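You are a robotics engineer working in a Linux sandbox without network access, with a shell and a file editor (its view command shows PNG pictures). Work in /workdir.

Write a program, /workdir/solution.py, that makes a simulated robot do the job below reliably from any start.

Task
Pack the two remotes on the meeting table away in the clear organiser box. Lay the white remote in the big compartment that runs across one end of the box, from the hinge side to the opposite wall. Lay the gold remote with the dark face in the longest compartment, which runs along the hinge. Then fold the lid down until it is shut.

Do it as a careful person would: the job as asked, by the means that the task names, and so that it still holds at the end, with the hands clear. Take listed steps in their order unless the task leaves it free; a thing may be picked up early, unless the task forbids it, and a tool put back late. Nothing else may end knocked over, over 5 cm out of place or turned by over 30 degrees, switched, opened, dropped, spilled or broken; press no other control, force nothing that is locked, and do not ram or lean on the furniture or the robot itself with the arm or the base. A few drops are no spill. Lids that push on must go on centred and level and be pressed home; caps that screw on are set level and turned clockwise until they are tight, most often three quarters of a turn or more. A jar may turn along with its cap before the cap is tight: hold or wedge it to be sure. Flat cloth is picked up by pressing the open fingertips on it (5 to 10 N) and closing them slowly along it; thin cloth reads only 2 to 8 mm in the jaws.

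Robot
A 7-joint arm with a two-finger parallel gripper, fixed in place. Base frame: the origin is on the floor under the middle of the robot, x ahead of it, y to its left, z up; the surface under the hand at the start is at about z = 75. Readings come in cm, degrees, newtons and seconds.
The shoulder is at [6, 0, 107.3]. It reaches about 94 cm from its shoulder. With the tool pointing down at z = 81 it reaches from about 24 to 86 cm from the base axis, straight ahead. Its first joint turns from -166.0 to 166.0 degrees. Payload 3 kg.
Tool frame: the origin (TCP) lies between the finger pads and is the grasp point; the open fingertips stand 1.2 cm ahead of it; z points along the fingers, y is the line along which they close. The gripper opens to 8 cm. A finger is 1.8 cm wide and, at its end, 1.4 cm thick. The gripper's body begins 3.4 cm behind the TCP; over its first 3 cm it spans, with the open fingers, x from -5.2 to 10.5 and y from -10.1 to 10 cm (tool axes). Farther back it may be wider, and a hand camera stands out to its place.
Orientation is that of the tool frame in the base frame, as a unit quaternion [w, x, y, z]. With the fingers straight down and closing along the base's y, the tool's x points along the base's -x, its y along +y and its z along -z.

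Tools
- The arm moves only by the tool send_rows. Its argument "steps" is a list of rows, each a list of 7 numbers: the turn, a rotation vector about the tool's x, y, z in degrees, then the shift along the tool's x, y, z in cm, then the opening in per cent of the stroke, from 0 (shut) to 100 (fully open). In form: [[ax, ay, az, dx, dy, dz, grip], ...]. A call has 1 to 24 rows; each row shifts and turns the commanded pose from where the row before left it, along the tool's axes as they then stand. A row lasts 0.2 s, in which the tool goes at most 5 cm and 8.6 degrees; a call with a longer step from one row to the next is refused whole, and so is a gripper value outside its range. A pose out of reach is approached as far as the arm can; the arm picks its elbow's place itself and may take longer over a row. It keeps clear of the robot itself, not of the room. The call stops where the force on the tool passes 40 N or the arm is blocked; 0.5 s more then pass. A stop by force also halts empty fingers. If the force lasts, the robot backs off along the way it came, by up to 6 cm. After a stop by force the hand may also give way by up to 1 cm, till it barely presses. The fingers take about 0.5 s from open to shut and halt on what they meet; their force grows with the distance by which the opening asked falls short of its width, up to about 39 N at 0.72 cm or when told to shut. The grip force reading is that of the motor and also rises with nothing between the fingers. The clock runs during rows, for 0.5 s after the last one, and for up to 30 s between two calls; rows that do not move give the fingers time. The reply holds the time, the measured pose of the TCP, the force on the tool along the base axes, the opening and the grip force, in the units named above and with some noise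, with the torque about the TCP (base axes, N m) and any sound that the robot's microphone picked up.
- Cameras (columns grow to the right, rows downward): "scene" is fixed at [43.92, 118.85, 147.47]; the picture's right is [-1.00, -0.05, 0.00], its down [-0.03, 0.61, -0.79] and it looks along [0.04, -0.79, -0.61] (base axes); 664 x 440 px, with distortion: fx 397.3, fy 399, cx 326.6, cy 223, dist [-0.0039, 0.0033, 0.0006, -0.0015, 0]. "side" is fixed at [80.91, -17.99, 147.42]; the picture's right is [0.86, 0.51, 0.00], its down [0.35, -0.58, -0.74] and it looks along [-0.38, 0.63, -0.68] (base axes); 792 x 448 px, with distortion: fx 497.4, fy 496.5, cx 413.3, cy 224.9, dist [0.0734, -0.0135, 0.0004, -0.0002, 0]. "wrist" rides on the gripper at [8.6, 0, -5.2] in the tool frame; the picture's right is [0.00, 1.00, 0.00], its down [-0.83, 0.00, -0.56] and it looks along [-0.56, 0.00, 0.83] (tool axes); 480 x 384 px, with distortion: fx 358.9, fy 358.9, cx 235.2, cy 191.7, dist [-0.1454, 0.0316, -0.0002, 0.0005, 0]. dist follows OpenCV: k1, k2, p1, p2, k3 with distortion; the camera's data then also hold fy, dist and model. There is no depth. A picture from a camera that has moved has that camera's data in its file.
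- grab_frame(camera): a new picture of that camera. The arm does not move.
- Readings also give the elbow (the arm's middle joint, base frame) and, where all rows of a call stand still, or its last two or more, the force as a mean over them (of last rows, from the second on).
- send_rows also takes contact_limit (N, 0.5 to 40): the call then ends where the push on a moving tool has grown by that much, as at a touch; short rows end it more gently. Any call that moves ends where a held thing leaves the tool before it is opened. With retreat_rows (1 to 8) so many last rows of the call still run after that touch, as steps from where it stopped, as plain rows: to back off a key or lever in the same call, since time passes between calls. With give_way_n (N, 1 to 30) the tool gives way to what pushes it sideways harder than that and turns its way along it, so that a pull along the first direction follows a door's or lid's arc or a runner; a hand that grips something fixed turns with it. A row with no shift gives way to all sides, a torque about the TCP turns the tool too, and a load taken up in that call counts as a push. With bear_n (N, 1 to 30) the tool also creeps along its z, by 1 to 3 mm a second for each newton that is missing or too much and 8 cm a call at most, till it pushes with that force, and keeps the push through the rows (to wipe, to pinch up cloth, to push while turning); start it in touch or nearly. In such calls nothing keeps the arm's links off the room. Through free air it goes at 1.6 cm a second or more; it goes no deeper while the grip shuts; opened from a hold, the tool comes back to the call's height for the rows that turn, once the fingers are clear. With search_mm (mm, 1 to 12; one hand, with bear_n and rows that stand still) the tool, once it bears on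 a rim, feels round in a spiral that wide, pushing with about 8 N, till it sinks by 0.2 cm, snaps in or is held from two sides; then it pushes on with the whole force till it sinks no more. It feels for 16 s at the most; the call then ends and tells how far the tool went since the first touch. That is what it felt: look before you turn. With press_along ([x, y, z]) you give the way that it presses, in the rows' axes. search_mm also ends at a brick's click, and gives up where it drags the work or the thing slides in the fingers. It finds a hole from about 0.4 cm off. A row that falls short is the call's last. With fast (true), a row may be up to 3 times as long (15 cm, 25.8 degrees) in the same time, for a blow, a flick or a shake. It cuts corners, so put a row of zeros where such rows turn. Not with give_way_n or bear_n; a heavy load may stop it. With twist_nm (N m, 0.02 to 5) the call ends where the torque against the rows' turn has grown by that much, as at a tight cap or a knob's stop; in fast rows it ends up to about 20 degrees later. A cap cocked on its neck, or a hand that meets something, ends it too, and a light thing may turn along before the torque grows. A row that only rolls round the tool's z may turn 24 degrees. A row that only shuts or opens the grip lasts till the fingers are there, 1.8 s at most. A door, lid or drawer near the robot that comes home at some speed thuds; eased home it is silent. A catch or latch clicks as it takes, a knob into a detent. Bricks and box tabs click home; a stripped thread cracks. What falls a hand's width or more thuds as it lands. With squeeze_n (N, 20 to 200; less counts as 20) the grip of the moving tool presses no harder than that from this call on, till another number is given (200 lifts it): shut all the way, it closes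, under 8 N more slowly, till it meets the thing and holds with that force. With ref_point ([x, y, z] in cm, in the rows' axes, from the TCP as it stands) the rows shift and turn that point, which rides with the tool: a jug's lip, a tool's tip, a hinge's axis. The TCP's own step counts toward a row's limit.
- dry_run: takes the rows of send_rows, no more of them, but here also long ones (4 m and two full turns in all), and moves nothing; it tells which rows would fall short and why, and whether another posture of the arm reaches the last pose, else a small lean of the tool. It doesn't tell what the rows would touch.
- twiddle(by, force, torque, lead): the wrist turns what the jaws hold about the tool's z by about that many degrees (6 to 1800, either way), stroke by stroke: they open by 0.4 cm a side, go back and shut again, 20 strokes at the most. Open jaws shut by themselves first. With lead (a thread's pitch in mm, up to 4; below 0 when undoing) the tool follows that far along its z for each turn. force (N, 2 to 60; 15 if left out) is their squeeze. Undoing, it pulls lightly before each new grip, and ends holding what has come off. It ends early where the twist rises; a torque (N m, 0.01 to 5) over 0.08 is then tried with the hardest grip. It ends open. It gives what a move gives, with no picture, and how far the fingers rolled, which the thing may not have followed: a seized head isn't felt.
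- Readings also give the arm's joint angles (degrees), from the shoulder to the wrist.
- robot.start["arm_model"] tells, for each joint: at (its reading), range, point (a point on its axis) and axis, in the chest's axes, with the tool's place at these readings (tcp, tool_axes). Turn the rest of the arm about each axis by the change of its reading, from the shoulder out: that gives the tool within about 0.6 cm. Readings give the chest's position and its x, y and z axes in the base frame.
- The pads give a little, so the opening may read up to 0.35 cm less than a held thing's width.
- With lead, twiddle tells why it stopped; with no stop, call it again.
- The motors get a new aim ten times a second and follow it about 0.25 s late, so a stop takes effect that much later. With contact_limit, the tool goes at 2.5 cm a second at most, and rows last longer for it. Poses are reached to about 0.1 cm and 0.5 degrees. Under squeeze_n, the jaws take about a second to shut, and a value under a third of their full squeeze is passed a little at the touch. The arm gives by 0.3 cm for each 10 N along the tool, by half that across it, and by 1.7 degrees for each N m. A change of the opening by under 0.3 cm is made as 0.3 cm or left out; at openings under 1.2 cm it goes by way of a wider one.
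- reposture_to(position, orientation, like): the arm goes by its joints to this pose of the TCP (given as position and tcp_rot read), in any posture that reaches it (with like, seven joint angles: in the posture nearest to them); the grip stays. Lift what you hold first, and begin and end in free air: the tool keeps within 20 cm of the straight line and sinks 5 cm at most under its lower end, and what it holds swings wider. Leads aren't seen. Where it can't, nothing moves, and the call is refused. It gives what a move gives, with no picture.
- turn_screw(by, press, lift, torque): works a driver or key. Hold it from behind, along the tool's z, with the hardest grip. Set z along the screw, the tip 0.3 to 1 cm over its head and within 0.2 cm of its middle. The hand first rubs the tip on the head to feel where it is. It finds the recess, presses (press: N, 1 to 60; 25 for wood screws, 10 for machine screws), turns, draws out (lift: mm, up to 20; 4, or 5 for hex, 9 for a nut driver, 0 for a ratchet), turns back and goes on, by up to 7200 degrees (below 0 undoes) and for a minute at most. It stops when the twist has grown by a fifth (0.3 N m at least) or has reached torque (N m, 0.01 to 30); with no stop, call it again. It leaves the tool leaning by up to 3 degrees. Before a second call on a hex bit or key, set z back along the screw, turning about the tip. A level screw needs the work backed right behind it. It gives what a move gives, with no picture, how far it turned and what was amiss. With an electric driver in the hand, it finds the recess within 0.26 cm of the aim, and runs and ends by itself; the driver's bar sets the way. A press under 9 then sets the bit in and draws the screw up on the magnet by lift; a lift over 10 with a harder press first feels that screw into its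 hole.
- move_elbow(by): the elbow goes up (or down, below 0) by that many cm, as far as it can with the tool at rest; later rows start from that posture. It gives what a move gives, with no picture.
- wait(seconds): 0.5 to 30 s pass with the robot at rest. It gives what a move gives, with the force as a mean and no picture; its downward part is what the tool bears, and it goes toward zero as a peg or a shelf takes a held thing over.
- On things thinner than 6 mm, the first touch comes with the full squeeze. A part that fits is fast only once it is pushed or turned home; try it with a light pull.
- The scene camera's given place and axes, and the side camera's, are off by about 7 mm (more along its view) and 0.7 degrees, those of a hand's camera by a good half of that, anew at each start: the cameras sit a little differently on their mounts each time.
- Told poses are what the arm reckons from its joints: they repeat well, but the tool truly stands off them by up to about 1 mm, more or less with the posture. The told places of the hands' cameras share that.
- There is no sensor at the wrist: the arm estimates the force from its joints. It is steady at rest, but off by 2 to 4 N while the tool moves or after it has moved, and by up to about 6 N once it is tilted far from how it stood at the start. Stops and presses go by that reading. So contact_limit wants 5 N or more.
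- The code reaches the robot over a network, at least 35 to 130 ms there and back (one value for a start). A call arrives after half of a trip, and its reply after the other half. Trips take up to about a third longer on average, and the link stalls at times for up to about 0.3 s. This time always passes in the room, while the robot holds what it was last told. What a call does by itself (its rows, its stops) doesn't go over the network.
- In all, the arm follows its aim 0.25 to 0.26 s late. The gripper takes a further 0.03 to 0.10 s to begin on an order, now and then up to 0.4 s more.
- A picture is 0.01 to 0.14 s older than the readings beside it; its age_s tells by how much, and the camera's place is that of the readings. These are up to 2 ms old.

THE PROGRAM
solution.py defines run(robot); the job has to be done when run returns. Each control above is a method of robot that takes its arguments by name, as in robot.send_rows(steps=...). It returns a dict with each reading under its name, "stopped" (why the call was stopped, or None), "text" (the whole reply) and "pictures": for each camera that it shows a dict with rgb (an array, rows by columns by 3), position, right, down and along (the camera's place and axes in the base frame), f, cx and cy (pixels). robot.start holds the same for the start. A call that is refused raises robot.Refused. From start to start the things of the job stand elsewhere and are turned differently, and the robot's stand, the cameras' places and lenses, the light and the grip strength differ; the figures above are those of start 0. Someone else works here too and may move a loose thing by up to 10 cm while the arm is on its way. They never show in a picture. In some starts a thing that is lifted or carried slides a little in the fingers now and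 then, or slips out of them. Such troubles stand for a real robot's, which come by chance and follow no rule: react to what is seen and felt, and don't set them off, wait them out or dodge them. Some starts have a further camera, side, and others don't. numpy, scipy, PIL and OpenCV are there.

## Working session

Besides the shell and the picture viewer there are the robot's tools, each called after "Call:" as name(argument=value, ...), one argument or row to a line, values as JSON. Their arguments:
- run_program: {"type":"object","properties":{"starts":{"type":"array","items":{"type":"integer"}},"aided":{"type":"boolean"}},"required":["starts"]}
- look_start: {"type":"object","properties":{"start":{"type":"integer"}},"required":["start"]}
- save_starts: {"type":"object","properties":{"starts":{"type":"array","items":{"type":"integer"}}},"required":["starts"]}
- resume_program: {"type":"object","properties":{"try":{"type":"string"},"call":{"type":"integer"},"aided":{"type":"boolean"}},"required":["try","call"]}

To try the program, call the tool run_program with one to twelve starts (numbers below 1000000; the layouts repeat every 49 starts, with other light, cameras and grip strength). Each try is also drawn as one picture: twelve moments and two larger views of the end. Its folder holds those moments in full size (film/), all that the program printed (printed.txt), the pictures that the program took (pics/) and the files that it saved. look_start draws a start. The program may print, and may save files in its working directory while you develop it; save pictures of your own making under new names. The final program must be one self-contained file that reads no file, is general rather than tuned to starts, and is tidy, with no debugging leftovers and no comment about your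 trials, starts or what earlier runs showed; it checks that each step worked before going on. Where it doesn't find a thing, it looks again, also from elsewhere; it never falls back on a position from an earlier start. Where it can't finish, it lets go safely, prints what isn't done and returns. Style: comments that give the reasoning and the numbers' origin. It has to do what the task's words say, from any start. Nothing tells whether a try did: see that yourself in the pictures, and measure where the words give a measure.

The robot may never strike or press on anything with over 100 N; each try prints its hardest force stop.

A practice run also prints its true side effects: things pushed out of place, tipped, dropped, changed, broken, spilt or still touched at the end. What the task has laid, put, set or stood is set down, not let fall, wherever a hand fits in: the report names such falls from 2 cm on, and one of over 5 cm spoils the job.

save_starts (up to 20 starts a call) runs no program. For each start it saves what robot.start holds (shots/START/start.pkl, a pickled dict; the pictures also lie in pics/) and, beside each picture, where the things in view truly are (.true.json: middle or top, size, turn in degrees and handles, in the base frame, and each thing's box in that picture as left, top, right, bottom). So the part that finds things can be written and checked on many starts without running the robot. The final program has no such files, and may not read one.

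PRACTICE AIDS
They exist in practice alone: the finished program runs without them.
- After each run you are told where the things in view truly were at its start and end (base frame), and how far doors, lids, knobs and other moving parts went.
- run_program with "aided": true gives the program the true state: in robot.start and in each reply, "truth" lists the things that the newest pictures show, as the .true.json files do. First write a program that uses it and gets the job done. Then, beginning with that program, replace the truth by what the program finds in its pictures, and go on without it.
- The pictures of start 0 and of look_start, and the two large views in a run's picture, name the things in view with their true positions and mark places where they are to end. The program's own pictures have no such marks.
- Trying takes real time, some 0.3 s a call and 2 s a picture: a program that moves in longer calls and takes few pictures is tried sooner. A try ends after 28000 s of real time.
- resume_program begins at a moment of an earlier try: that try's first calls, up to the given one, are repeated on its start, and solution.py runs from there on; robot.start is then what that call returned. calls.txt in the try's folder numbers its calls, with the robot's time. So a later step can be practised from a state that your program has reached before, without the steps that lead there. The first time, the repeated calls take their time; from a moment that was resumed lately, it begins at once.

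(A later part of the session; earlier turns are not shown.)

```bash
cd /workdir/dev; cat src/40_room.py src/50_plan.py
```

```text
# ---------------------------------------------------------------- clearances

HINGE = np.array([10.35, 0, 80.3])
LIP, LIP_V = 20.4, 3.6  # the lips beside the latch: how far from the hinge, and where along v
FACE = TABLE + THICK
STANDING = 86.0  # the hinge's friction holds the lid only from about 84 to 89 degrees
DOWN = np.diag([1.0, -1.0, -1.0])  # tool pointing down, the camera towards +x
# Middle and half sizes of each remote's compartment, and the direction of its length.
BAYS = {"white": (np.array([0.25, 11.58, 0]), (9.25, 5.0), 0),
        "gold": (np.array([4.68, -5.1, 0]), (4.8, 11.5), 90)}


def lid_frame(box, angle):
    """On the hinge, x from the lid's front edge to the hinge, z out of its top."""
    return box @ Pose(HINGE, turn([0, angle, 0]))


def loop(x0, x1, y0, y1, z, step):
    """Points round a level rectangle."""
    xs, ys = (np.linspace(a, b, int(np.ceil(abs(b - a) / step)) + 1) for a, b in ((x0, x1), (y0, y1)))
    return np.r_[grid(xs, [y0, y1], [z]), grid([x0, x1], ys[1:-1], [z]).reshape(-1, 3)]


# The gripper's housing, a box on it and the camera, as cuts across the tool's z:
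# (x from, x to, half width, distance behind the TCP), measured in pictures and by touch.
HOUSING = np.concatenate([loop(x0, x1, -y, y, -back, 1.0) for x0, x1, y, back in [
    (-1.8, 1.8, 9.2, 3.4), (-1.3, 1.3, 10.05, 4.3), (-2.3, 2.3, 9.5, 4.6), (-2.2, 2.2, 10.1, 6),
    (-3.2, 3.2, 8.5, 7), (-2.2, 2.2, 10.1, 9), (-3.2, 3.2, 8, 11), (-5.2, -3, 1.8, 4.5),
    (-5.2, -3, 1.8, 9.3), (3, 6, 1.7, 5), (7.3, 7.3, 1.7, 3.7), (9.7, 9.7, 1.7, 5),
    (11.2, 11.2, 1.7, 7.3)]])


def finger_points(opening):
    """The fingers, 1.4 thick at the tips, widen outwards to 2.55 at their roots."""
    zs = np.arange(1.2, -3.4, -0.35)
    thick = np.interp(-zs, [-1.2, 0.3, 2.2], [1.4, 1.45, 2.55])
    edges = [grid([-0.9, 0.9], [opening / 2, opening / 2 + t], [z]) for z, t in zip(zs, thick)]
    finger = np.concatenate(edges + [loop(-0.9, 0.9, opening / 2, opening / 2 + 1.4, 1.2, 0.5)])
    return np.r_[finger, finger * [1, -1, 1]]


def remote_points(remote):
    x, y = remote.length / 2, remote.width / 2
    return np.r_[loop(-x, x, -y, y, 0, 0.5), loop(-x, x, -y, y, -THICK, 0.5)]


def wrist(tool):
    """The wrist's middle, 20.7 behind the TCP and 8.8 aside towards the shoulder; and that way."""
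    z = tool.R[..., 2]
    back = tool.p - 20.7 * z
    inward = SHOULDER - back
    inward = unit(inward - z * (inward * z).sum(axis=-1, keepdims=True))
    return back + 8.8 * inward, inward


def heading(tool):
    """The hand's roll on the wrist: 0 with the camera towards the robot."""
    inward, x = wrist(tool)[1], tool.R[..., 0]
    sine = (np.cross(x, inward) * tool.R[..., 2]).sum(axis=-1)
    return wrap(np.degrees(np.arctan2(sine, (x * inward).sum(axis=-1))) - 45) + 45


def aimed(p, z, roll):
    """The tool at p, pointing along z, with the given heading."""
    x = turn(-z * roll) @ wrist(Pose(p, np.c_[z, z, z]))[1]
    return Pose(p, np.c_[x, np.cross(z, x), z])


def stretch(tool):
    return np.linalg.norm(wrist(tool)[0] - SHOULDER, axis=-1)


def overreach(tool):
    """Above 0 where the arm can't take a pose.  By its joint ranges the wrist gets from
    20 to 71.9 from the shoulder, and the heading from -119 to 209."""
    span = stretch(tool)
    return np.max([span - 71.4, 21 - span, (np.abs(heading(tool) - 45) - 155) / 5], axis=0)


def within_reach(tool):
    """The same pose, shifted level towards or away from the shoulder as far as needed."""
    outward = unit((tool.p - SHOULDER) * [1, 1, 0])
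    for _ in range(5):
        tool = tool.moved(outward * (np.clip(stretch(tool), 23, 71) - stretch(tool)))
    return tool


def arm_points(tool):
    """Middles of balls of radius 5.5 that cover wrist and forearm, with the elbow up."""
    joint = wrist(tool)[0]
    way = unit(SHOULDER - joint)
    span = np.clip(np.linalg.norm(SHOULDER - joint, axis=-1, keepdims=True), 20, 72)
    cosine = (span ** 2 + 39.3 ** 2 - 32.7 ** 2) / (2 * span * 39.3)  # forearm and upper arm
    forearm = way * cosine + unit(UP - way * way[:, 2:]) * np.sqrt(np.maximum(1 - cosine ** 2, 0))
    hand = tool([[0, 0, -14], [0, -4, -14], [0, 0, -18], [0, 0, -22]])
    return np.concatenate([hand, joint[:, None] + forearm[:, None] * np.c_[[0, 5, 10, 16, 22]]], axis=1)


def prism(side, z, low, high):
    """Distance from a body that spans low to high in z and whose outline is side away."""
    return beyond(side, np.maximum(z - high, low - z))


class Room:
    """What is known to stand on the table."""

    lid_top = 1.45

    def __init__(self, box, lid):
        self.box, self.lid = box, lid
        self.remotes = {}

    def with_lid(self, lid):
        room = Room(self.box, lid)
        room.remotes = self.remotes
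        return room

    def box_gap(self, points):
        q = self.box.local(points)
        side = np.minimum(np.abs(outside(q - BOX_MIDDLE, BOX_HALF, 2)) - 0.25, off_dividers(q) - 0.08)
        return prism(side, q[..., 2], 0, RIM + 0.05)

    def lid_gap(self, points):
        """The lid is a tray; a hand touches its inside 0.9 behind the plane of its edge."""
        q = lid_frame(self.box, self.lid).local(points)
        side = outside(q - [-10.1, 0, 0], (9.75, 17.2), 2)
        latch = outside(q - [-20.4, 0, 0], (0.8, 2.2), 0)
        return np.min([prism(side, q[..., 2], 0.9, self.lid_top), prism(latch, q[..., 2], -2.2, 1),
                       prism(np.abs(side + 0.15) - 0.15, q[..., 2], 0, 1.45)], axis=0)

    def gap(self, points, but=None):
        gaps = [self.box_gap(points), self.lid_gap(points) - 0.2]  # a touch would topple the lid
        for remote in (WHITE, GOLD):
            if remote is not but and remote.name in self.remotes:
                q = self.remotes[remote.name].local(points)
                gaps.append(prism(outline(remote, q), q[..., 2], -THICK, 0))
        return np.min(gaps, axis=0)

    def clearance(self, tools, opening, remote=None, held=None):
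        """Least gap of hand, arm and a held remote for each of a stack of tool poses."""
        hand = tools(np.r_[HOUSING, finger_points(opening)])
        gaps = [self.gap(hand, remote), hand[:, :len(HOUSING), 2] - TABLE,
                self.gap(arm_points(tools), remote) - 5.7]
        if held is not None:
            load = tools(held(remote_points(remote)))
            gaps += [self.gap(load, remote), load[..., 2] - TABLE + 0.5]
        return np.concatenate(gaps, axis=1).min(axis=1)


class Bay(Room):
    """The room made solid around one compartment and behind the lid, so that a search
    for a pose in it always feels which way is out."""

    lid_top = 40

    def __init__(self, room, remote):
        super().__init__(room.box, room.lid)
        self.middle, self.half, _ = BAYS[remote.name]

    def box_gap(self, points):
        q = self.box.local(points)
        return beyond(-outside(q - self.middle, self.half, 0.5), q[..., 2] - RIM - 0.05)
# ---------------------------------------------------------------- plans

SAFE = 0.3  # least gap: the box is known to about 0.15, the tool to 0.1
RELEASE = 0.5  # how much wider than a remote the fingers open inside the box
HIGH = 107.0  # a TCP height that passes over the standing lid, whose latch is at 102
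LIFT = 6.5  # takes a remote from the table to 1 above the box's rim
ROOMY = 1.2  # a gap that allows for cut corners in quick moves
FORK_GAP = 5.2  # keeps the upper finger 0.5 over the shut lid while the lower one is under its lip

Grip = namedtuple("Grip", "tool opening along bite blind")
# How the hand takes the lid: the greatest lean, the lip's v, and the camera's side.  The more
# the finger leans the less the lip slides off it, but beyond 55 the housing meets the table.
Hold = namedtuple("Hold", "lean v side")
HOLDS = [Hold(*hold) for hold in itertools.product((54, 48, 42), (LIP_V, -LIP_V), (-1, 1))]


def blend(a, b, t):
    """A pose between two others; the hand rolls the way that its last joint allows."""
    roll = heading(a) + t * (heading(b) - heading(a))
    return aimed(a.p + t * (b.p - a.p), unit(a.R[:, 2] + t * (b.R[:, 2] - a.R[:, 2])), roll)


def fill(poses, step, swing):
    """The way through poses in steps of at most that length and about that turn."""
    way = []
    for a, b in zip(poses, poses[1:]):
        least = max(a.apart(b)[0] / step, abs(heading(b) - heading(a)) / swing, 1)
        for count in np.ceil(least * 1.3 ** np.arange(18)).astype(int):
            part = [blend(a, b, (i + 1) / count) for i in range(count)]
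            if max(last.apart(pose)[1] for last, pose in zip([a] + part, part)) < 1.2 * swing:
                break
        way += part
    return way


def plan_escape(room, tool, opening, remote=None, held=None):
    """A pose with room around it, reached by a short straight move that comes no nearer to anything."""
    now = room.clearance(stack([tool]), opening, remote, held)[0]
    if now >= ROOMY:
        return tool

    def cost(end):
        steps = Pose(np.linspace(tool.p, end.p, 13)[1:], np.tile(tool.R, (12, 1, 1)))
        gaps = room.clearance(steps, opening, remote, held)
        return 10 * max(now - gaps.min(), 0) - min(gaps[-1], ROOMY) + 0.03 * tool.apart(end)[0]

    shifts = grid([-6, -3, -0.6, 0, 3], [-3, 0, 3], [0, 1, 3, 7]) @ room.box.R.T
    return min((within_reach(tool.moved(shift)) for shift in shifts), key=cost)


def plan_route(room, start, end, *hand):
    """The lowest clear way between two poses: straight, by a point before the box, or over it."""
    def at_least(tool, z):
        return within_reach(tool.moved(UP * (z - tool.p[2]))) if tool.p[2] < z - 0.1 else tool

    first, last = plan_escape(room, start, *hand), plan_escape(room, end, *hand)
    least = min(1.0, room.clearance(stack([first, last]), *hand).min() - 0.1)
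    for z in (0, max(first.p[2], last.p[2]), 90, 96, HIGH, HIGH + 6):
        a, b = at_least(first, z), at_least(last, z)
        middle = blend(a, b, 0.5)
        vias = [room.box([u, v, middle.p[2]]) for u, v in ((-10, 12), (-6, -4), (-18, 0), (-8, 27), (-20, 22))]
        vias.sort(key=lambda p: np.linalg.norm(p - middle.p))
        for via in [[]] + [[aimed(p, middle.R[:, 2], heading(middle))] for p in vias]:
            steps = stack(fill([first, a, *via, b, last], 0.7, 4))
            if (overreach(steps).max() < max(overreach(start), 0) + 0.3
                    and room.clearance(steps, *hand).min() >= least):
                way = [start, first, a, *via, b, last, end]
                return [pose for before, pose in zip(way, way[1:]) if pose is not before]
    return None


def plan_grips(room, remote, pose, sure=False):
    """Clear grips across a remote's width that are in reach, the best first.

    A grip near an end leaves the other end free to go into the box first.  Pitching the
    tool gains reach; a slight roll or a shallow bite lifts the hand over the box's rim.
    With sure, only plain deep grips count, and only with room to spare.
    """
    end = remote.length / 2 - 1.25  # the pads just fit between here and the rounded corners
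    choices = ([-1, 1], [0, -10, 10, -20, 20], [0], [1.4]) if sure else (
        [-1, -0.75, -0.5, 0, 0.5, 0.75, 1], [0, -10, 10, -20, 20, -28, 28, -35, 35],
        [0, -3, 3, -6, 6, -9, 9], [1.4, 1.15, 0.9, 0.7])
    along, pitch, roll, depth, flip = grid(*choices, [0, 180]).T
    R = tilted(0, pitch, roll) @ tilted(flip, 0, 0) @ DOWN
    tips = (grid([-0.9, 0.9], [-remote.width / 2, remote.width / 2], [1.2]) @ np.swapaxes(R, 1, 2))[..., 2]
    p = np.c_[along * end - 0.6 * R[:, 0, 2], 0 * along, -depth - tips.min(axis=1)]
    bite = depth - remote.width * np.abs(R[:, 2, 1])  # of the higher finger
    tools = pose @ Pose(p, R)
    blind = R[:, 0, 0] * along > 0  # the camera looks at the short end and misses a slide
    cost = (3 * (1.4 - bite) + 1 - np.abs(along) + 0.02 * np.abs(pitch) + 0.03 * np.abs(roll) + 1.5 * blind
            + 0.2 * np.maximum(overreach(tools) + 3, 0) + 0.002 * np.abs(heading(tools) - 45))
    usable = np.flatnonzero((overreach(tools) < -1.5) & ~blind if sure else (overreach(tools) < 0) & (bite > 0.45))
    found = []
    for play, risk in ((2.0, 0), (1.1, 0.3), (RELEASE + 0.1, 1.0))[:1 if sure else 3]:
        if usable.size:
            clear = room.clearance(tools.only(usable), remote.width + play, remote) >= (1.0 if sure else 0.25)
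            found += [(cost[i] + risk, Grip(tools.only(i), remote.width + play, along[i], bite[i], blind[i]))
                      for i in usable[clear]]
            usable = usable[~clear]
    return [grip for _, grip in sorted(found, key=lambda entry: entry[0])]


def plan_presses(room, remote, pose):
    """Tool poses with the shut fingertips on a remote's display or logo, clear of its keys,
    and for each a cost: flat tips hold the remote best against turning."""
    end, yaw, pitch, roll = grid([-1, 1], range(0, 360, 15), range(-40, 41, 10), range(-30, 31, 10)).T
    R = tilted(yaw, pitch, roll) @ DOWN
    hand = np.r_[finger_points(0), HOUSING] @ np.swapaxes(R, 1, 2)
    low = hand[..., 2:].min(axis=1, keepdims=True)
    touching = hand[..., 2:] < low + 0.05
    p = np.outer(end, [remote.length / 2 - 1.3, 0, 0]) - (hand * touching).sum(axis=1) / touching.sum(axis=1)
    hand += p[:, None]
    first, last = remote.keys
    keys = outside(hand - [(first + last) / 2, 0, 0], ((last - first) / 2, remote.width / 2), 0)
    tools = pose @ Pose(p, R)
    usable = np.flatnonzero((beyond(keys, hand[..., 2] - 0.1).min(axis=1) > 0.5) & (overreach(tools) < 0))
    usable = usable[room.clearance(tools.only(usable), 0, remote) > SAFE]
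    return tools.only(usable), (0.03 * np.abs(pitch) + 0.06 * np.abs(roll))[usable]


def plan_slide(room, goal, remote, pose, wood):
    """A press and a short straight drag over bare table that bring a remote to where it
    has a sure grip in the room goal."""
    presses, cost = plan_presses(room, remote, pose)
    body = pose(remote_points(remote))
    least = min(room.gap(body, remote).min() - 0.1, 1.0)
    options = []
    for shift in grid(range(-26, 27, 2), range(-26, 27, 2), [0]):
        length = np.linalg.norm(shift)
        swept = body + np.linspace(0, 1, int(length / 1.5) + 2)[:, None, None] * shift
        if 0 < length < 27 and room.gap(swept, remote).min() > least:
            new = swept[outline(remote, pose.local(swept)) > 2]
            options.append((length + (150 * wood.doubt(new) if new.size else 0), length, shift))
    for _, length, shift in sorted(options, key=lambda option: option[0]):
        if not plan_grips(goal, remote, pose.moved(shift), sure=True):
            continue
        # Pulled by its leading end a remote follows; pushed, it may swing round.
        rank = cost - unit((presses.p - pose.p) * [1, 1, 0]) @ shift / length
        usable = np.argsort(rank)
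        for part in np.linspace(1, 0, int(length / 2) + 2):
            tools = presses.only(usable).moved(part * shift)
            if usable.size:
                usable = usable[(overreach(tools) < 0) & (room.clearance(tools, 0, remote) > SAFE)]
        for i in usable[:4]:
            yield presses.only(i), shift


def plan_staging(room, remote, held, wood):
    """Tool poses that set a held remote on bare table near its compartment, where it has
    a sure grip while the lid stands."""
    u, v, yaw = grid(range(-24, 13, 3), range(-24, 43, 3), range(0, 360, 30)).T
    places = room.box @ Pose(np.c_[u, v, 0 * u + FACE], tilted(yaw, 0, 0))
    tools, bodies = places @ held.inverse(), places(remote_points(remote))
    apart = np.minimum(room.gap(bodies, remote), outside(room.box.local(bodies) - BOX_MIDDLE, BOX_HALF, 2))
    usable = np.flatnonzero((overreach(tools) < -2) & (apart.min(axis=1) > 2))
    cost = np.linalg.norm(np.c_[u, v] - BAYS[remote.name][0][:2], axis=1)
    for i in sorted(usable, key=lambda i: cost[i] + 150 * wood.doubt(bodies[i])):
        if (room.clearance(tools.only([i]), remote.width + 2, remote)[0] > SAFE
                and plan_grips(room.with_lid(STANDING), remote, places.only(i), sure=True)):
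            yield tools.only(i)


def settled(held):
    """A remote's pose in the tool's frame once the pads have squared and centred it."""
    x, y = unit(held.R[:, 0] * [1, 0, 1]), np.array([0, np.sign(held.R[1, 1]), 0])
    return Pose(held.p * [1, 0, 1], np.c_[x, y, np.cross(x, y)])


def plan_layings(room, remote, held):
    """Tool poses that lay a held remote into its compartment, the lowest first.

    The fingers' roots barely fit between the walls, and the hand is too wide to stand
    upright beside the lid.  So the remote goes in aslant, its free end on the floor.
    """
    bay, body = Bay(room, remote), remote_points(remote)
    direction = BAYS[remote.name][2]
    slack = bay.half - np.roll([remote.length / 2 + 1.2, remote.width / 2], direction // 90)

    def judge(x, way):
        u, v, yaw, slope, roll = x
        R = tilted(direction + way + yaw, slope, roll)
        z = FLOOR + 0.1 - (body @ np.swapaxes(R, 1, 2))[..., 2].min(axis=1)
        laid = room.box @ Pose(bay.middle + np.c_[u, v, z], R)
        tools = laid @ held.inverse()
        gap = np.minimum(bay.clearance(tools, remote.width + RELEASE), bay.gap(laid(body)).min(axis=1) - 0.3)
        height = laid([[0, 0, -THICK / 2]])[:, 0, 2] - FLOOR - THICK / 2
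        return height, np.maximum(SAFE - gap, overreach(tools) + 0.5), tools

    def cost(x, way):
        height, lack, _ = judge(x, way)
        return height + 0.02 * np.abs(x[2]) + 0.02 * np.abs(x[4]) + 20 * np.maximum(lack, 0)

    found = []
    for way in (0, 180):
        x = differential_evolution(cost, [(-s, s) for s in slack] + [(-12, 12), (-36, 36), (-38, 38)], (way,),
                                   maxiter=80, tol=0.005, seed=0, polish=False, vectorized=True,
                                   updating="deferred").x
        height, lack, tools = judge(x[:, None], way)
        if lack[0] < 0.03 and height[0] < 4.3:
            found.append((height[0], Pose(tools.p[0], tools.R[0])))
    return sorted(found, key=lambda laying: laying[0])


def fork(box, angle, hold, deep, back=0.0):
    """The tool with the lid's front edge between its open fingers and a lip on the lower one.

    The lip is a ledge 0.5 wide on the lid's wall.  With deep 0 the fingertip just reaches that
    wall; more goes further in along the fingers.  back takes the lower finger off the lip.
    """
    R = box.R @ tilted(0, -min(hold.lean, 96 - angle), 0) @ tilted(90 * hold.side, 0, 0) @ DOWN
    lip = lid_frame(box, angle)([-LIP, hold.v, 0.15])
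    return Pose(lip + R @ [0, (FORK_GAP / 2 - back) * hold.side, deep - 0.62], R)


def plan_swing(box, hold, down):
    """The way from above the standing lid to before the shut one, or the reverse.

    The lid clings to the pad and the box slides very easily, so the finger keeps to the lip's
    circle.  Going down it starts deep, for the upper finger to tip the lid by its top face.
    Going up it keeps off the lid's wall, which would tip the box, and allows for the 0.4 by
    which the empty box creeps; it leaves along the fingers, so as not to drag the lid.
    """
    angles = np.r_[-3, 0, 2, 5, np.linspace(8, STANDING + (-1.5 if down else 0.7), 14)]
    depths = np.interp(angles, *(([2, 8, 50, 73], [0.05, 0.6, 0.6, 1.6]) if down else ([45, 72], [0, -0.18])))
    arc = [fork(box, angle, hold, deep) for angle, deep in zip(angles, depths)]
    way = [arc[0].moved(box.R @ [-3, 0, 1.5]), arc[0].moved(box.R @ [-1.5, 0, 0]), *arc]
    if down:
        return [fork(box, STANDING, hold, deep, back=1.8) for deep in (-5, depths[-1])] + way[::-1]
    return way + [fork(box, angles[-1], hold, deep) for deep in (-1.5, -5)]
```

```bash
cd /workdir/dev; cat src/60_arm.py; sed -n 1,260p src/70_job.py
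```

```text
# ---------------------------------------------------------------- the arm

class Arm:
    """Moves through poses given in the base frame."""

    def __init__(self, robot):
        self.robot = robot
        self.reading = robot.start
        self.order = 100.0  # the opening last asked for, in per cent
        self.from_camera = Shot(robot.start["pictures"]["wrist"]).told.inverse() @ self.tool

    @property
    def tool(self):
        w, x, y, z = self.reading["tcp_rot"]
        return Pose(np.array(self.reading["position"], float), Rotation.from_quat([x, y, z, w]).as_matrix())

    @property
    def opening(self):
        return self.reading["grip_width"]

    @property
    def twisted(self):
        """Whether the upper arm or the forearm has rolled far from the plain posture."""
        angles = self.reading["joint angles"]
        return abs(angles[2]) > 45 or abs(angles[4]) > 90

    def rows(self, way):
        return [[*map(float, np.r_[turn_between(a.R, b.R), a.local(b.p)]), self.order]
                for a, b in zip([self.tool] + way, way)]

    def can(self, poses):
        """Whether the arm itself reaches all along the way through poses."""
        for step in (8, 12, 20, 40, 400):
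            way = fill([self.tool] + poses, step, min(step * 4, 100))
            if len(way) <= 24:
                break
        try:
            return "would fall short" not in self.robot.dry_run(steps=self.rows(way[:24]))["text"]
        except self.robot.Refused:
            return False

    def send(self, rows, **options):
        """False if the rows ended at a touch that contact_limit was waiting for."""
        self.reading = self.robot.send_rows(steps=rows, **options)
        why = self.reading["stopped"]
        if why and "as much as was asked" not in why:
            raise Mishap(why)
        return not why

    def move(self, poses, step=3.0, exact=True, **options):
        """Go through poses in rows of step cm."""
        way = fill([self.tool] + poses, step, 6.0)
        for first in range(0, len(way), 22):
            part = way[first:first + 22]
            if not self.send(self.rows(fill([self.tool, part[0]], 4, 7)[:3] + part[1:]), **options):
                return
            miss, twist = self.tool.apart(part[-1])
            if exact and (miss > 1 or twist > 4):
                raise Mishap("the arm fell short of its way")

    def feel(self, pose, step=0.5):
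        """Go slowly to a pose but stop at a touch; the distance left.

        The limit lies above the 4 N by which the force reading is off in motion.
        """
        self.move([pose], step, exact=False, contact_limit=7)
        return self.tool.apart(pose)[0]

    def drag(self, shift):
        """Shift level while bearing down with 8 N, which the reading's error cannot undo."""
        count = int(np.ceil(np.linalg.norm(shift) / 0.6))
        rows = [[0, 0, 0, 0, 0, 0, self.order]] * 4 + self.rows([self.tool.moved(shift / count)]) * count
        for first in range(0, len(rows), 24):
            self.send(rows[first:first + 24], bear_n=8, press_along=list(map(float, -self.tool.R[2])))

    def reposture(self, tool):
        """Go by the joints into the plain posture: the elbow up, the forearm not rolled."""
        x, y, z, w = map(float, Rotation.from_matrix(tool.R).as_quat())
        like = [bearing(tool.p - SHOULDER), 0, 0, 110, 0, 70, -heading(tool)]
        self.reading = self.robot.reposture_to(position=list(map(float, tool.p)), orientation=[w, x, y, z],
                                               like=list(map(float, like)))

    def open(self, width, rows=1):
        self.order = float(np.clip(width / 8 * 100, 0, 100))
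        self.send([[0, 0, 0, 0, 0, 0, self.order]] * rows)

    def shot(self, camera):
        return Shot(self.robot.grab_frame(camera=camera)["pictures"][camera])

    def tool_at(self, shot):
        """The tool's pose in a hand-camera picture; it may have crept since the last reading."""
        return shot.told @ self.from_camera
# ---------------------------------------------------------------- the job

class Job:
    def __init__(self, robot):
        self.arm = Arm(robot)
        self.fixed = [name for name in robot.start["pictures"] if name != "wrist"]
        self.fix = np.zeros(6)  # the hand camera's true seat on its mount
        self.offsets = {}  # how far each fixed camera sees things from where they are
        self.views = []  # the pictures since the last move of a thing
        self.room = None
        self.load = None  # the remote in the fingers and its pose in the tool's frame
        self.taken_at = None  # the tool's pose when it gripped the load
        self.gripped = None  # a picture of the load at that time, and its pose then
        self.exit = []  # the way out of the tight place that the hand is in
        self.packed = []
        self.shut = False
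        self.swings = 0

    # ------------------------------------------------------------ moving and looking

    def route(self, start, end, opening, load=None):
        return plan_route(self.room, start, end, opening, *(load or ()))

    def go(self, end):
        """Take the hand, and what it holds, to a pose by a clear way."""
        way = self.route(self.arm.tool, end, self.arm.opening, self.load)
        if way is None or not self.arm.can(way):
            raise Mishap("there is no clear way for the hand")
        self.arm.move(way, 3.0 if self.load else 4.0)

    def overhead(self, end):
        """A move above everything on the table, for when the box's place is not known."""
        start = self.arm.tool
        self.arm.move([within_reach(start.moved(UP * max(HIGH - start.p[2], 0))), end], 4.0)

    @staticmethod
    def above(tool, height=LIFT):
        return within_reach(tool.moved(height * UP))

    def over(self, tool):
        """Above a pose in the box, on a line parallel to the lid, which leans over it."""
        return tool.moved(self.room.box.R @ [-0.5, 0, LIFT])

    def back_off(self):
        way, self.exit = self.exit, []
        self.arm.move(way, 1.5)

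    def untwist(self):
        """Leaning the tool near the robot swings the elbow aside, which would cost reach later."""
        tool = self.arm.tool
        # High enough for a move by the joints, which may sag 5 cm, to clear the lid.
        way = self.route(tool, self.above(tool, max(HIGH + 10 - tool.p[2], 0)), self.arm.opening)
        self.arm.move(way or [], 4.0, exact=False)
        if self.arm.tool.p[2] < HIGH + 3:
            raise Mishap("the hand cannot get up into free air")
        place = SHOULDER + 42 * unit((tool.p - SHOULDER) * [1, 1, 0]) + 12 * UP
        self.arm.reposture(aimed(place, -UP, 45))

    def look(self):
        self.views.append(self.arm.shot("wrist").correct(self.fix))
        return self.views[-1]

    def fixed_shots(self):
        shots = [self.arm.shot(name) for name in self.fixed]
        for name, shot in zip(self.fixed, shots):
            shot.eye = shot.eye.moved(-self.offsets.get(name, np.zeros(3)))
        self.views += shots
        return shots

    @staticmethod
    def view(target, roll, back=8):
        """A pose above the lid's height whose camera has the target well in view."""
        tool = aimed(np.array([*target[:2], HIGH]), -UP, roll)
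        return within_reach(tool.moved(back * tool.R[:, 0]))

    def box_view(self, box, swing=0):
        """The camera stays before the lid, which would hide the box."""
        toward = wrap(bearing(SHOULDER - box.p) - box.yaw - 180)
        return self.view(box([-1, 0, 0]), np.clip(toward + swing, -88, 88) - toward, 12)

    # ------------------------------------------------------------ the box

    def survey(self):
        """Find the box roughly, then exactly from three sides, which calibrates the hand camera."""
        self.arm.open(8)
        seen = {name: spot_box(self.arm.shot(name)) for name in self.fixed}
        guesses = [pose for _, pose in sorted(sum(seen.values(), []), key=lambda guess: -guess[0])]
        sweep = [level(0, 0, 0, yaw) @ level(62, 0, 0, 0) for yaw in (0, 30, -30, 60, -60, 90, -90)]
        for guess in guesses[:3] + sweep:
            if not 35 < np.linalg.norm((guess.p - SHOULDER)[:2]) < 90:
                continue
            self.overhead(self.box_view(guess))
            shots = [self.look()]
            box, _, met = fit_box(shots, spot_box(shots[0], guess)[0][1], self.fix, calibrate=True)
            if met < 0.45:
                continue
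            for swing in (-80, 80):
                self.overhead(self.box_view(box, swing))
                shots.append(self.look())
            box, fix, met = fit_box(shots, box, self.fix, calibrate=True)
            if met > 0.5:
                self.room = self.room or Room(box, STANDING)
                self.room.box, self.fix = box, fix
                for name, guesses in seen.items():
                    close = [pose.p - box.p for _, pose in guesses if np.all(np.less(pose.apart(box), (6, 6)))]
                    self.offsets[name] = close[0] if close else np.zeros(3)
                return
        raise GiveUp("the box was not found")

    def refit_box(self, shot):
        """Follow the light box, which any touch may have shifted."""
        for guess in (lambda: self.room.box, lambda: spot_box(shot, self.room.box)[0][1]):
            box, _, met = fit_box([shot], guess(), self.fix)
            log('   met', met, box.p, box.yaw)
            if met > 0.4:
                self.room.box = box
                return True
        return False

    def inspect(self):
        """See where the box stands now, whether its lid is down, and what lies in its place."""
        self.views = []
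        if self.arm.twisted:
            self.untwist()
        self.go(self.box_view(self.room.box))
        self.arm.open(8)
        shot = self.look()
        if not self.refit_box(shot):
            self.survey()
            self.overhead(self.box_view(self.room.box))
            shot = self.look()
        # The label rises 0.3 for each degree that the lid stays open.
        label = self.room.box @ LABEL_SHUT
        likeness, seen = max((fit_remote([shot], LABEL, label.moved(rise * UP), [0, 2]) for rise in range(4)),
                             key=lambda fit: fit[0])
        log('   label', likeness, label.local(seen.p))
        self.room.lid = 0.0 if likeness > 0.55 else STANDING
        self.shut = likeness > 0.55 and seen.p[2] - label.p[2] < 0.5
        if self.room.lid == STANDING:
            self.packed = [remote for remote in (WHITE, GOLD) if self.in_place(remote, shot)]

    def in_place(self, remote, shot):
        """Whether a remote shows lying on the floor of its compartment."""
        middle, half, _ = BAYS[remote.name]
        xs, ys = self.room.box(middle)[:2, None] + np.arange(-20, 20, 0.2)
        likeness, pose = spot_remote(shot, remote, sheet(xs, ys, FLOOR + THICK), 3)[0]
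        log('   in place', remote.name, likeness, self.room.box.local(pose.p))
        if likeness > 0.62:
            self.room.remotes[remote.name] = pose
        return likeness > 0.62 and self.inside(remote, pose)

    def inside(self, remote, pose):
        middle, half, _ = BAYS[remote.name]
        corners = self.room.box.local(pose(remote_points(remote)))
        return outside(corners - middle, half, 0).max() < 0.6 and corners[:, 2].max() < RIM - 0.5

    # ------------------------------------------------------------ finding a remote

    def sightings(self, remote, shots):
        """Where the fixed cameras suggest that a remote lies, the likeliest first."""
        xs, ys = self.room.box.p[:2, None] + np.arange(-65, 65, 0.25)
        found = [fit for shot in shots for fit in spot_remote(shot, remote, sheet(xs, ys, FACE), 4)
                 if 15 < np.linalg.norm((fit[1].p - SHOULDER)[:2]) < 105]
        poses = [pose for _, pose in sorted(found, key=lambda fit: -fit[0])]
        return [pose for i, pose in enumerate(poses) if all(pose.apart(other)[0] > 6 for other in poses[:i])]

    def examine(self, remote, near):
        """The remote's pose if it lies near there: flat on the table, or else as two views show it."""
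        xs, ys = near[:2, None] + np.arange(-26, 26, 0.2)
        self.go(self.view(near, 0))
        shots = [self.look()]
        likeness, pose = spot_remote(shots[0], remote, sheet(xs, ys, FACE), 3)[0]
        log('   examine', remote.name, likeness, self.room.box.local(pose.p))
        if likeness > 0.75 and self.on_table(remote, pose):
            return pose
        self.go(self.view(near, 75))
        shots.append(self.look())
        guesses = [pose for shot in shots for z in (FACE, FACE + 3, RIM + THICK + 0.5)
                   for _, pose in spot_remote(shot, remote, sheet(xs, ys, z), 1)]
        likeness, pose = max((fit_remote(shots, remote, guess, FREE, (0.5, 0.3, 0.15)) for guess in guesses),
                             key=lambda fit: fit[0])
        log('   examine free', remote.name, likeness, self.room.box.local(pose.p), pose.R[2])
        if likeness < 0.6:
            return None
        if self.on_table(remote, pose):
            return fit_remote(shots, remote, level(*pose.p[:2], FACE, pose.yaw), FLAT)[1]
        return pose

    def on_table(self, remote, pose):
        body = self.room.box.local(pose(remote_points(remote)))
        return body[:, 2].max() < FACE + 1.5 and outside(body - BOX_MIDDLE, BOX_HALF, 2).min() > -0.7

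    def find(self, remote):
        """Look where the remote was last, where the fixed cameras suggest, then all round the box."""
        shots = self.fixed_shots()
        guesses = {other.name: self.sightings(other, shots) for other in (WHITE, GOLD) if other not in self.packed}
        places = [pose.p for pose in guesses[remote.name][:3]]
        if remote.name in self.room.remotes:
            places.insert(0, self.room.remotes[remote.name].p)
        self.room.remotes.update({name: poses[0] for name, poses in guesses.items() if poses})
        places += list(self.room.box(grid([-20, 0, 20], [10, 35, -15], [0])))
        for i, place in enumerate(places):
            if all(np.linalg.norm((place - other)[:2]) > 6 for other in places[:i]):
                pose = self.examine(remote, place)
                if pose is not None:
                    self.room.remotes[remote.name] = pose
                    return pose
        raise GiveUp(f"the {remote.name} remote was not found")

    # ------------------------------------------------------------ handling a remote

    def way_to(self, remote, tool, opening):
        """The way from here down to a pose at a remote, if it is clear and in reach."""
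        above = self.above(tool, 9)
        if self.room.clearance(stack(fill([above, tool], 0.5, 4)), opening, remote).min() < 0.2:
            return None
        way = self.route(self.arm.tool, above, opening)
        return way + [tool] if way and self.arm.can(way + [tool]) else None

    def approach(self, remote, pose, tool, opening):
        """Stop above a remote for a last look, in case it has been moved; correct tool by it."""
        self.arm.open(opening)
        self.go(self.above(tool, 9))
        likeness, seen = fit_remote([self.look()], remote, pose, FLAT)
        shift, twist = seen.apart(pose)
        log('   close look', likeness, shift, twist)
        if likeness < 0.5 or shift > 0.9 or twist > 3:
            raise Mishap(f"the {remote.name} remote is no longer where it was")
        tool = seen @ pose.inverse() @ tool
        self.exit = [self.above(tool)]
        return seen, tool

    def take(self, remote, pose, grip):
        arm = self.arm
        pose, tool = self.approach(remote, pose, grip.tool, grip.opening)
        arm.move([self.above(tool, 3)], 2.0)
        if arm.feel(tool) > 0.35:
            raise Mishap("the fingers met something on their way down")
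        arm.open(0)
        if abs(arm.opening - remote.width + 0.1) > 0.35:
            arm.open(grip.opening)
            raise Mishap(f"the fingers did not close squarely on the {remote.name} remote")
        shot = self.look()
        self.taken_at = arm.tool_at(shot)
        held = settled(self.taken_at.inverse() @ pose)
        self.load, self.gripped = (remote, held), (shot, self.taken_at @ held)
        log('   grip', grip.along, grip.bite, grip.opening, held.p, 'blind' if grip.blind else '')
        self.back_off()

    def slid(self):
        """Compare the load with its picture at the grip; True if it has slid in the fingers."""
        remote, held = self.load
        shot = self.look()
        tool = self.arm.tool_at(shot)
        for droop in (0, 10, -10, 22, -22):  # about the line between the pads
            guess = tool @ Pose(np.zeros(3), turn([0, droop, 0])) @ held
            likeness, pose = fit_remote([shot], remote, guess, GRIPPED, (0.3, 0.1, 0.04), self.gripped)
            seen = tool.inverse() @ pose
            log('   in hand', likeness, held.local(seen.p), turn_between(held.R, seen.R))
            if likeness > 0.65:
```

```bash
cd /workdir/dev; sed -n 260,460p src/70_job.py; cat tail.py; cat ed.py sm.py lg.sh data.py
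```

```text
            if likeness > 0.65:
                break
        else:
            raise Mishap(f"the {remote.name} remote has slid out of sight")
        if np.all(np.less(seen.apart(held), (0.15, 1.5))):  # the fit's own scatter stays under half of this
            return False
        self.load = remote, seen
        return True

    def let_go(self, opening):
        remote, held = self.load
        self.room.remotes[remote.name] = self.arm.tool @ held
        self.arm.open(opening, rows=3)
        self.load = None
        self.back_off()

    def set_down(self, tool):
        """Lower the load until it bears on the table."""
        self.go(self.above(tool, 4))
        self.exit = [self.above(tool)]
        self.arm.feel(tool.moved(-0.15 * UP))
        self.let_go(self.load[0].width + 1.2)

    def laying_from(self, start, before, remote, held):
        """A laying that the arm can reach from start, after the poses before."""
        for height, laying in plan_layings(self.room, remote, held):
            carry = self.route(start, self.over(laying), remote.width, (remote, held))
            if carry and self.arm.can(before + carry + [laying]):
                log('   laying height', height)
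                return laying
        return None

    def pack(self, remote, pose, grips):
        """Take a remote straight into its compartment; False if no grip allows that."""
        least = 0.5 if remote is WHITE else 1
        for grip in [grip for grip in grips if abs(grip.along) >= least and not grip.blind][:12]:
            way, held = self.way_to(remote, grip.tool, grip.opening), settled(grip.tool.inverse() @ pose)
            laying = way and self.laying_from(self.above(grip.tool), way, remote, held)
            if laying:
                break
        else:
            return False
        self.take(remote, pose, grip)
        arrived = False
        for _ in range(6):
            if self.slid():
                laying = self.laying_from(self.arm.tool, [], *self.load)
                if laying is None:
                    raise Mishap(f"the {remote.name} remote slid too far in the fingers")
            elif arrived:
                break
            self.go(self.over(laying))
            arrived = True
        self.exit = [self.over(laying)]
        if self.arm.feel(laying) > 0.8:
            raise Mishap("the hand met something above the compartment")
        self.let_go(remote.width + RELEASE)
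        return True

    def stage(self, remote, pose, grips):
        """Carry a remote to where it can be gripped well; False if it cannot be taken."""
        wood = Wood(self.views, self.room.box)
        for grip in grips[:12]:
            way, held = self.way_to(remote, grip.tool, grip.opening), settled(grip.tool.inverse() @ pose)
            for tool in itertools.islice(plan_staging(self.room, remote, held, wood), 4 if way else 0):
                carry = self.route(self.above(grip.tool), self.above(tool, 4), remote.width, (remote, held))
                if carry and self.arm.can(way + carry + [tool]):
                    self.take(remote, pose, grip)
                    self.set_down(tool)
                    return True
        return False

    def slide(self, remote, pose, goal):
        """Drag a remote by a fingertip to where it can be gripped well in the room goal."""
        arm = self.arm
        plans = plan_slide(self.room, goal, remote, pose, Wood(self.views, self.room.box))
        for press, shift in itertools.islice(plans, 16):
            way = self.way_to(remote, press, 0)
            if way and arm.can(way + [press.moved(shift)]):
                break
        else:
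            return False
        log('   slide', pose.local(press.p), press.R[2], self.room.box.R.T @ shift)
        pose, press = self.approach(remote, pose, press, 5)
        arm.open(0)
        arm.move([self.above(press, 1.5)], 2.0)
        if not 0.45 < arm.feel(press.moved(-1.3 * UP), 0.3) < 1.9:
            raise Mishap(f"the fingertips did not come down on the {remote.name} remote")
        arm.drag(shift)
        self.room.remotes[remote.name], self.exit = pose.moved(shift), [self.above(arm.tool)]
        self.back_off()
        return True

    def advance(self, remote):
        """The next step that brings a remote nearer to its compartment."""
        pose = self.find(remote)
        if self.inside(remote, pose):
            self.packed.append(remote)
            return
        room, standing = self.room, self.room.with_lid(STANDING)
        grips, flat = plan_grips(room, remote, pose), self.on_table(remote, pose)
        deep = [grip for grip in grips if grip.bite > 1.1]
        if room.lid == STANDING:
            if (self.pack(remote, pose, deep) or (flat and self.slide(remote, pose, room))
                    or self.stage(remote, pose, grips)):
                return
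            if flat:  # the standing lid bars the arm's way
                return self.swing_lid(down=True)
        elif flat and plan_grips(standing, remote, pose, sure=True):
            return self.swing_lid(down=False)
        elif (self.stage(remote, pose, deep) or (flat and self.slide(remote, pose, room))
              or self.stage(remote, pose, grips)):
            return
        raise GiveUp(f"the hand cannot get at the {remote.name} remote")

    # ------------------------------------------------------------ the lid

    def swing_lid(self, down):
        """Carry the lid on one finger between standing and shut."""
        arm, room = self.arm, self.room
        self.swings += 1
        if self.swings > 6:
            raise GiveUp("the lid does not follow the hand")
        self.inspect()
        for hold in HOLDS:
            swing = plan_swing(room.box, hold, down)
            way = overreach(stack(swing)).max() < -1 and self.route(arm.tool, swing[0], FORK_GAP)
            if way and arm.can(way + swing[1::2] + swing[-1:]):
                break
        else:
            raise GiveUp("the lid is out of reach")
        log('   hold', hold)
        arm.open(FORK_GAP)
        arm.move(way)
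        if down:
            arm.move(swing[1:3], 1.5)
            arm.move(swing[3:-5], 0.8)
            arm.move(swing[-5:], 0.3)
        else:
            arm.move(swing[1:6], 0.3)
            arm.move(swing[6:-3], 0.8)
            arm.move(swing[-3:-1], 0.25)
            arm.move(swing[-1:], 1.0)
        room.lid = 0.0 if down else STANDING

    # ------------------------------------------------------------ the whole

    def recover(self):
        """After a mishap: lift the hand clear, and put back what it still holds."""
        if self.load:
            self.arm.open(0)
            if self.arm.opening < 1:
                remote, held = self.load
                self.room.remotes[remote.name], self.load = self.arm.tool @ held, None
        self.back_off()
        if self.load:
            self.set_down(self.taken_at)

    def undone(self):
        return [f"the {remote.name} remote is not in its compartment"
                for remote in (WHITE, GOLD) if remote not in self.packed] + ["the lid is not shut"] * (not self.shut)

    def run(self):
        self.survey()
        mishaps = 0
        for _ in range(24):
            try:
                self.recover()
                self.inspect()
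                loose = [remote for remote in (WHITE, GOLD) if remote not in self.packed]
                if loose:
                    self.advance(loose[0])
                elif self.shut:
                    return
                else:
                    self.swing_lid(down=True)
            except (Mishap, self.arm.robot.Refused) as mishap:
                print("Mishap:", mishap)
                mishaps += 1
                if mishaps > 8:
                    break
        raise GiveUp("too many steps went wrong")


def run(robot):
    job = Job(robot)
    try:
        job.run()
    except (GiveUp, Mishap, robot.Refused) as why:
        print("Giving up:", why)
        print("Not done:", "; ".join(job.undone()))


# ---- development wrapper
import pickle, time, traceback, builtins
_run = run
np.set_printoptions(precision=2, suppress=True, linewidth=220)
_log = open('log.txt', 'w')
def log(*a): builtins.print(*a, file=_log, flush=True)
def print(*a): log('>>', *a); builtins.print(*a)
NAMES = ('white office remote', 'gold remote')
class Spy:
    def __init__(s, robot):
        s.r = robot; s.start = robot.start; s.Refused = robot.Refused; s.n = 0; s.last = robot.start; s.T = {}; s.note(robot.start); s.prev = ''
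    def note(s, o):
        tr = o.get('truth')
        if tr:
            for t in (tr['things'] if isinstance(tr, dict) and 'things' in tr else tr): s.T[t['name']] = t
    def box(s):
        T = s.T; L = np.array(T["organiser's left compartment"]['top']); K = np.array(T["organiser's long back compartment"]['top'])
        a = T["organiser's left compartment"]['yaw'] + 90; u = np.array([np.cos(np.radians(a)), np.sin(np.radians(a))]); v = np.array([-u[1], u[0]])
        c = (L[:2] - .25 * u - 11.7 * v + K[:2] - 4.75 * u + 5.2 * v + np.array(T['organiser lid']['pivot'][:2]) - 10.35 * u) / 3
        return level(c[0], c[1], 0, a)
    def __getattr__(s, name):
        def call(**kw):
            try: o = getattr(s.r, name)(**kw)
            except s.Refused as e:
                log('REFUSED', name, e); raise
            s.n += 1; s.note(o)
            who = '<'.join(f.name for f in traceback.extract_stack()[-2:1:-1] if f.name not in ('send', 'run', '<module>', '_run', 'g', 'shot', 'move'))[:50]
            if name == 'grab_frame':
                d = dict(o['pictures'][kw['camera']]); d['reading'] = {k: v for k, v in s.last.items() if k not in ('pictures', 'truth')}; d['truth'] = dict(s.T); d['who'] = who
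                pickle.dump(d, open(f"p{s.n:03d}_{kw['camera']}.pkl", 'wb'))
                log(f"#{s.n} pic {kw['camera']} {who}")
            elif name == 'dry_run':
                if 'every row' not in o['text']: log(f"#{s.n} dry {o['text'][:260]}")
            else:
                s.last = o
                log(f"#{s.n} t{o.get('t')} {name if name != 'send_rows' else ''} {who} n{len(kw.get('steps', []))} p{o['position']} F{o['ft_force']} w{o['grip_width']} q{np.round(o['joint angles']).astype(int).tolist()} {(o['stopped'] or '')[:70]}", o.get('heard') or '', list(o.get('pictures') or []) if s.n < 6 else '')
                if s.T:
                    try:
                        B = s.box(); L = s.T.get('organiser lid', {})
                        line = f"     lid {L.get('now')} box {B.p[:2].round(1)} {B.yaw:.0f}" + ''.join(f" | {B.local(s.T[k]['centre']).round(1)} {wrap(s.T[k].get('yaw') + 90 - B.yaw):.0f} {s.T[k].get('tilt')}" for k in NAMES if k in s.T)
                    except KeyError as e: line = f'     no {e}'
                    if line != s.prev: log(line)
                    s.prev = line
            return o
        return call
def _wrap(name):
    f = getattr(Job, name)
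    def g(self, *a, **k):
        t = time.time(); r = f(self, *a, **k)
        log(f'== {name} box {self.room.box.p[:2]} {self.room.box.yaw:.2f} fix {self.fix} {time.time() - t:.1f}s', r if name == 'refit_box' else '')
        return r
    setattr(Job, name, g)
for _n in ('survey', 'refit_box'): _wrap(_n)
def run(robot):
    _run(Spy(robot))
def sub(f,a,b):
    p='/workdir/dev/src/'+f; s=open(p).read(); assert s.count(a)==1,(f,s.count(a),a); open(p,'w').write(s.replace(a,b))
def between(f,a,b,new):
    p='/workdir/dev/src/'+f; s=open(p).read(); i=s.index(a); j=s.index(b,i) if b else len(s); open(p,'w').write(s[:i]+new+s[j:])
import sys,re,glob
for d in sorted(glob.glob('/workdir/runs/'+sys.argv[1]+'_start*')):
    L=open(d+'/log.txt').read().split('\n'); T=[l for l in L if l.startswith('     lid')]
    ev=[]; last=''
    for l in L:
        m=re.match(r'#(\d+) t([\d.]+) (.*)',l)
        if m:
            last=m.group(1)
            if 'thud' in l: ev.append(f'thud@{last}:'+m.group(3).split()[0][:14])
            if 'as much as' in l: ev.append(f'touch@{last}:'+m.group(3).split()[0][5:14])
            if 'reposture' in l: ev.append('rep')
        elif l.startswith('>>'): ev.append(f'[{last}:{l[3:75]}]')
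        elif l.startswith('REFUSED'): ev.append(l[:90])
        elif l.startswith('   grip'): ev.append('grip')
        elif l.startswith('   slide'): ev.append('slide')
        elif l.startswith('   hold'): ev.append('hold'+','.join(re.findall(r'=([-\d.]+)',l)))
        elif l.startswith('   laying'): ev.append('h%.1f'%float(l.split()[-1]))
        elif l.startswith('   examine free'): ev.append('free')
    sq=lambda s:re.sub(' +',' ',s)
    print(d.split('/')[-1], ' '.join(ev))
    if T: print('   ', sq(T[0].split('|')[0]), '->', sq(T[-1]))
#!/bin/bash
# compact log
grep -v -e ' pic ' -e '== refit' -e 'open<inspect' $1/log.txt | sed -E -e 's/<run//' -e 's/<advance//' -e 's/ F\[[^]]*\]//' -e 's/ +/ /g' -e 's/([0-9]\.[0-9]{2})[0-9]+/\1/g' | cut -c1-150
import pickle,glob,numpy as np,json
from tab import truth
def boxtruth(T):
    L=np.array(T["organiser's left compartment"]['top']); K=np.array(T["organiser's long back compartment"]['top'])
    a=T["organiser's left compartment"]['yaw']+90; u=np.array([np.cos(np.radians(a)),np.sin(np.radians(a))]); v=np.array([-u[1],u[0]])
    c=(L[:2]-.25*u-11.7*v+K[:2]-4.75*u+5.2*v+np.array(T['organiser lid']['pivot'][:2])-10.35*u)/3
    return c[0],c[1],a
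def start(s): return pickle.load(open(f'/workdir/shots/{s}/start.pkl','rb'))
def load(*parts):
    g={}
    exec(compile(''.join(open(f).read()+'\n\n' for f in sorted(glob.glob('/workdir/dev/src/*.py'))),'sol','exec'),g)
    return g
```

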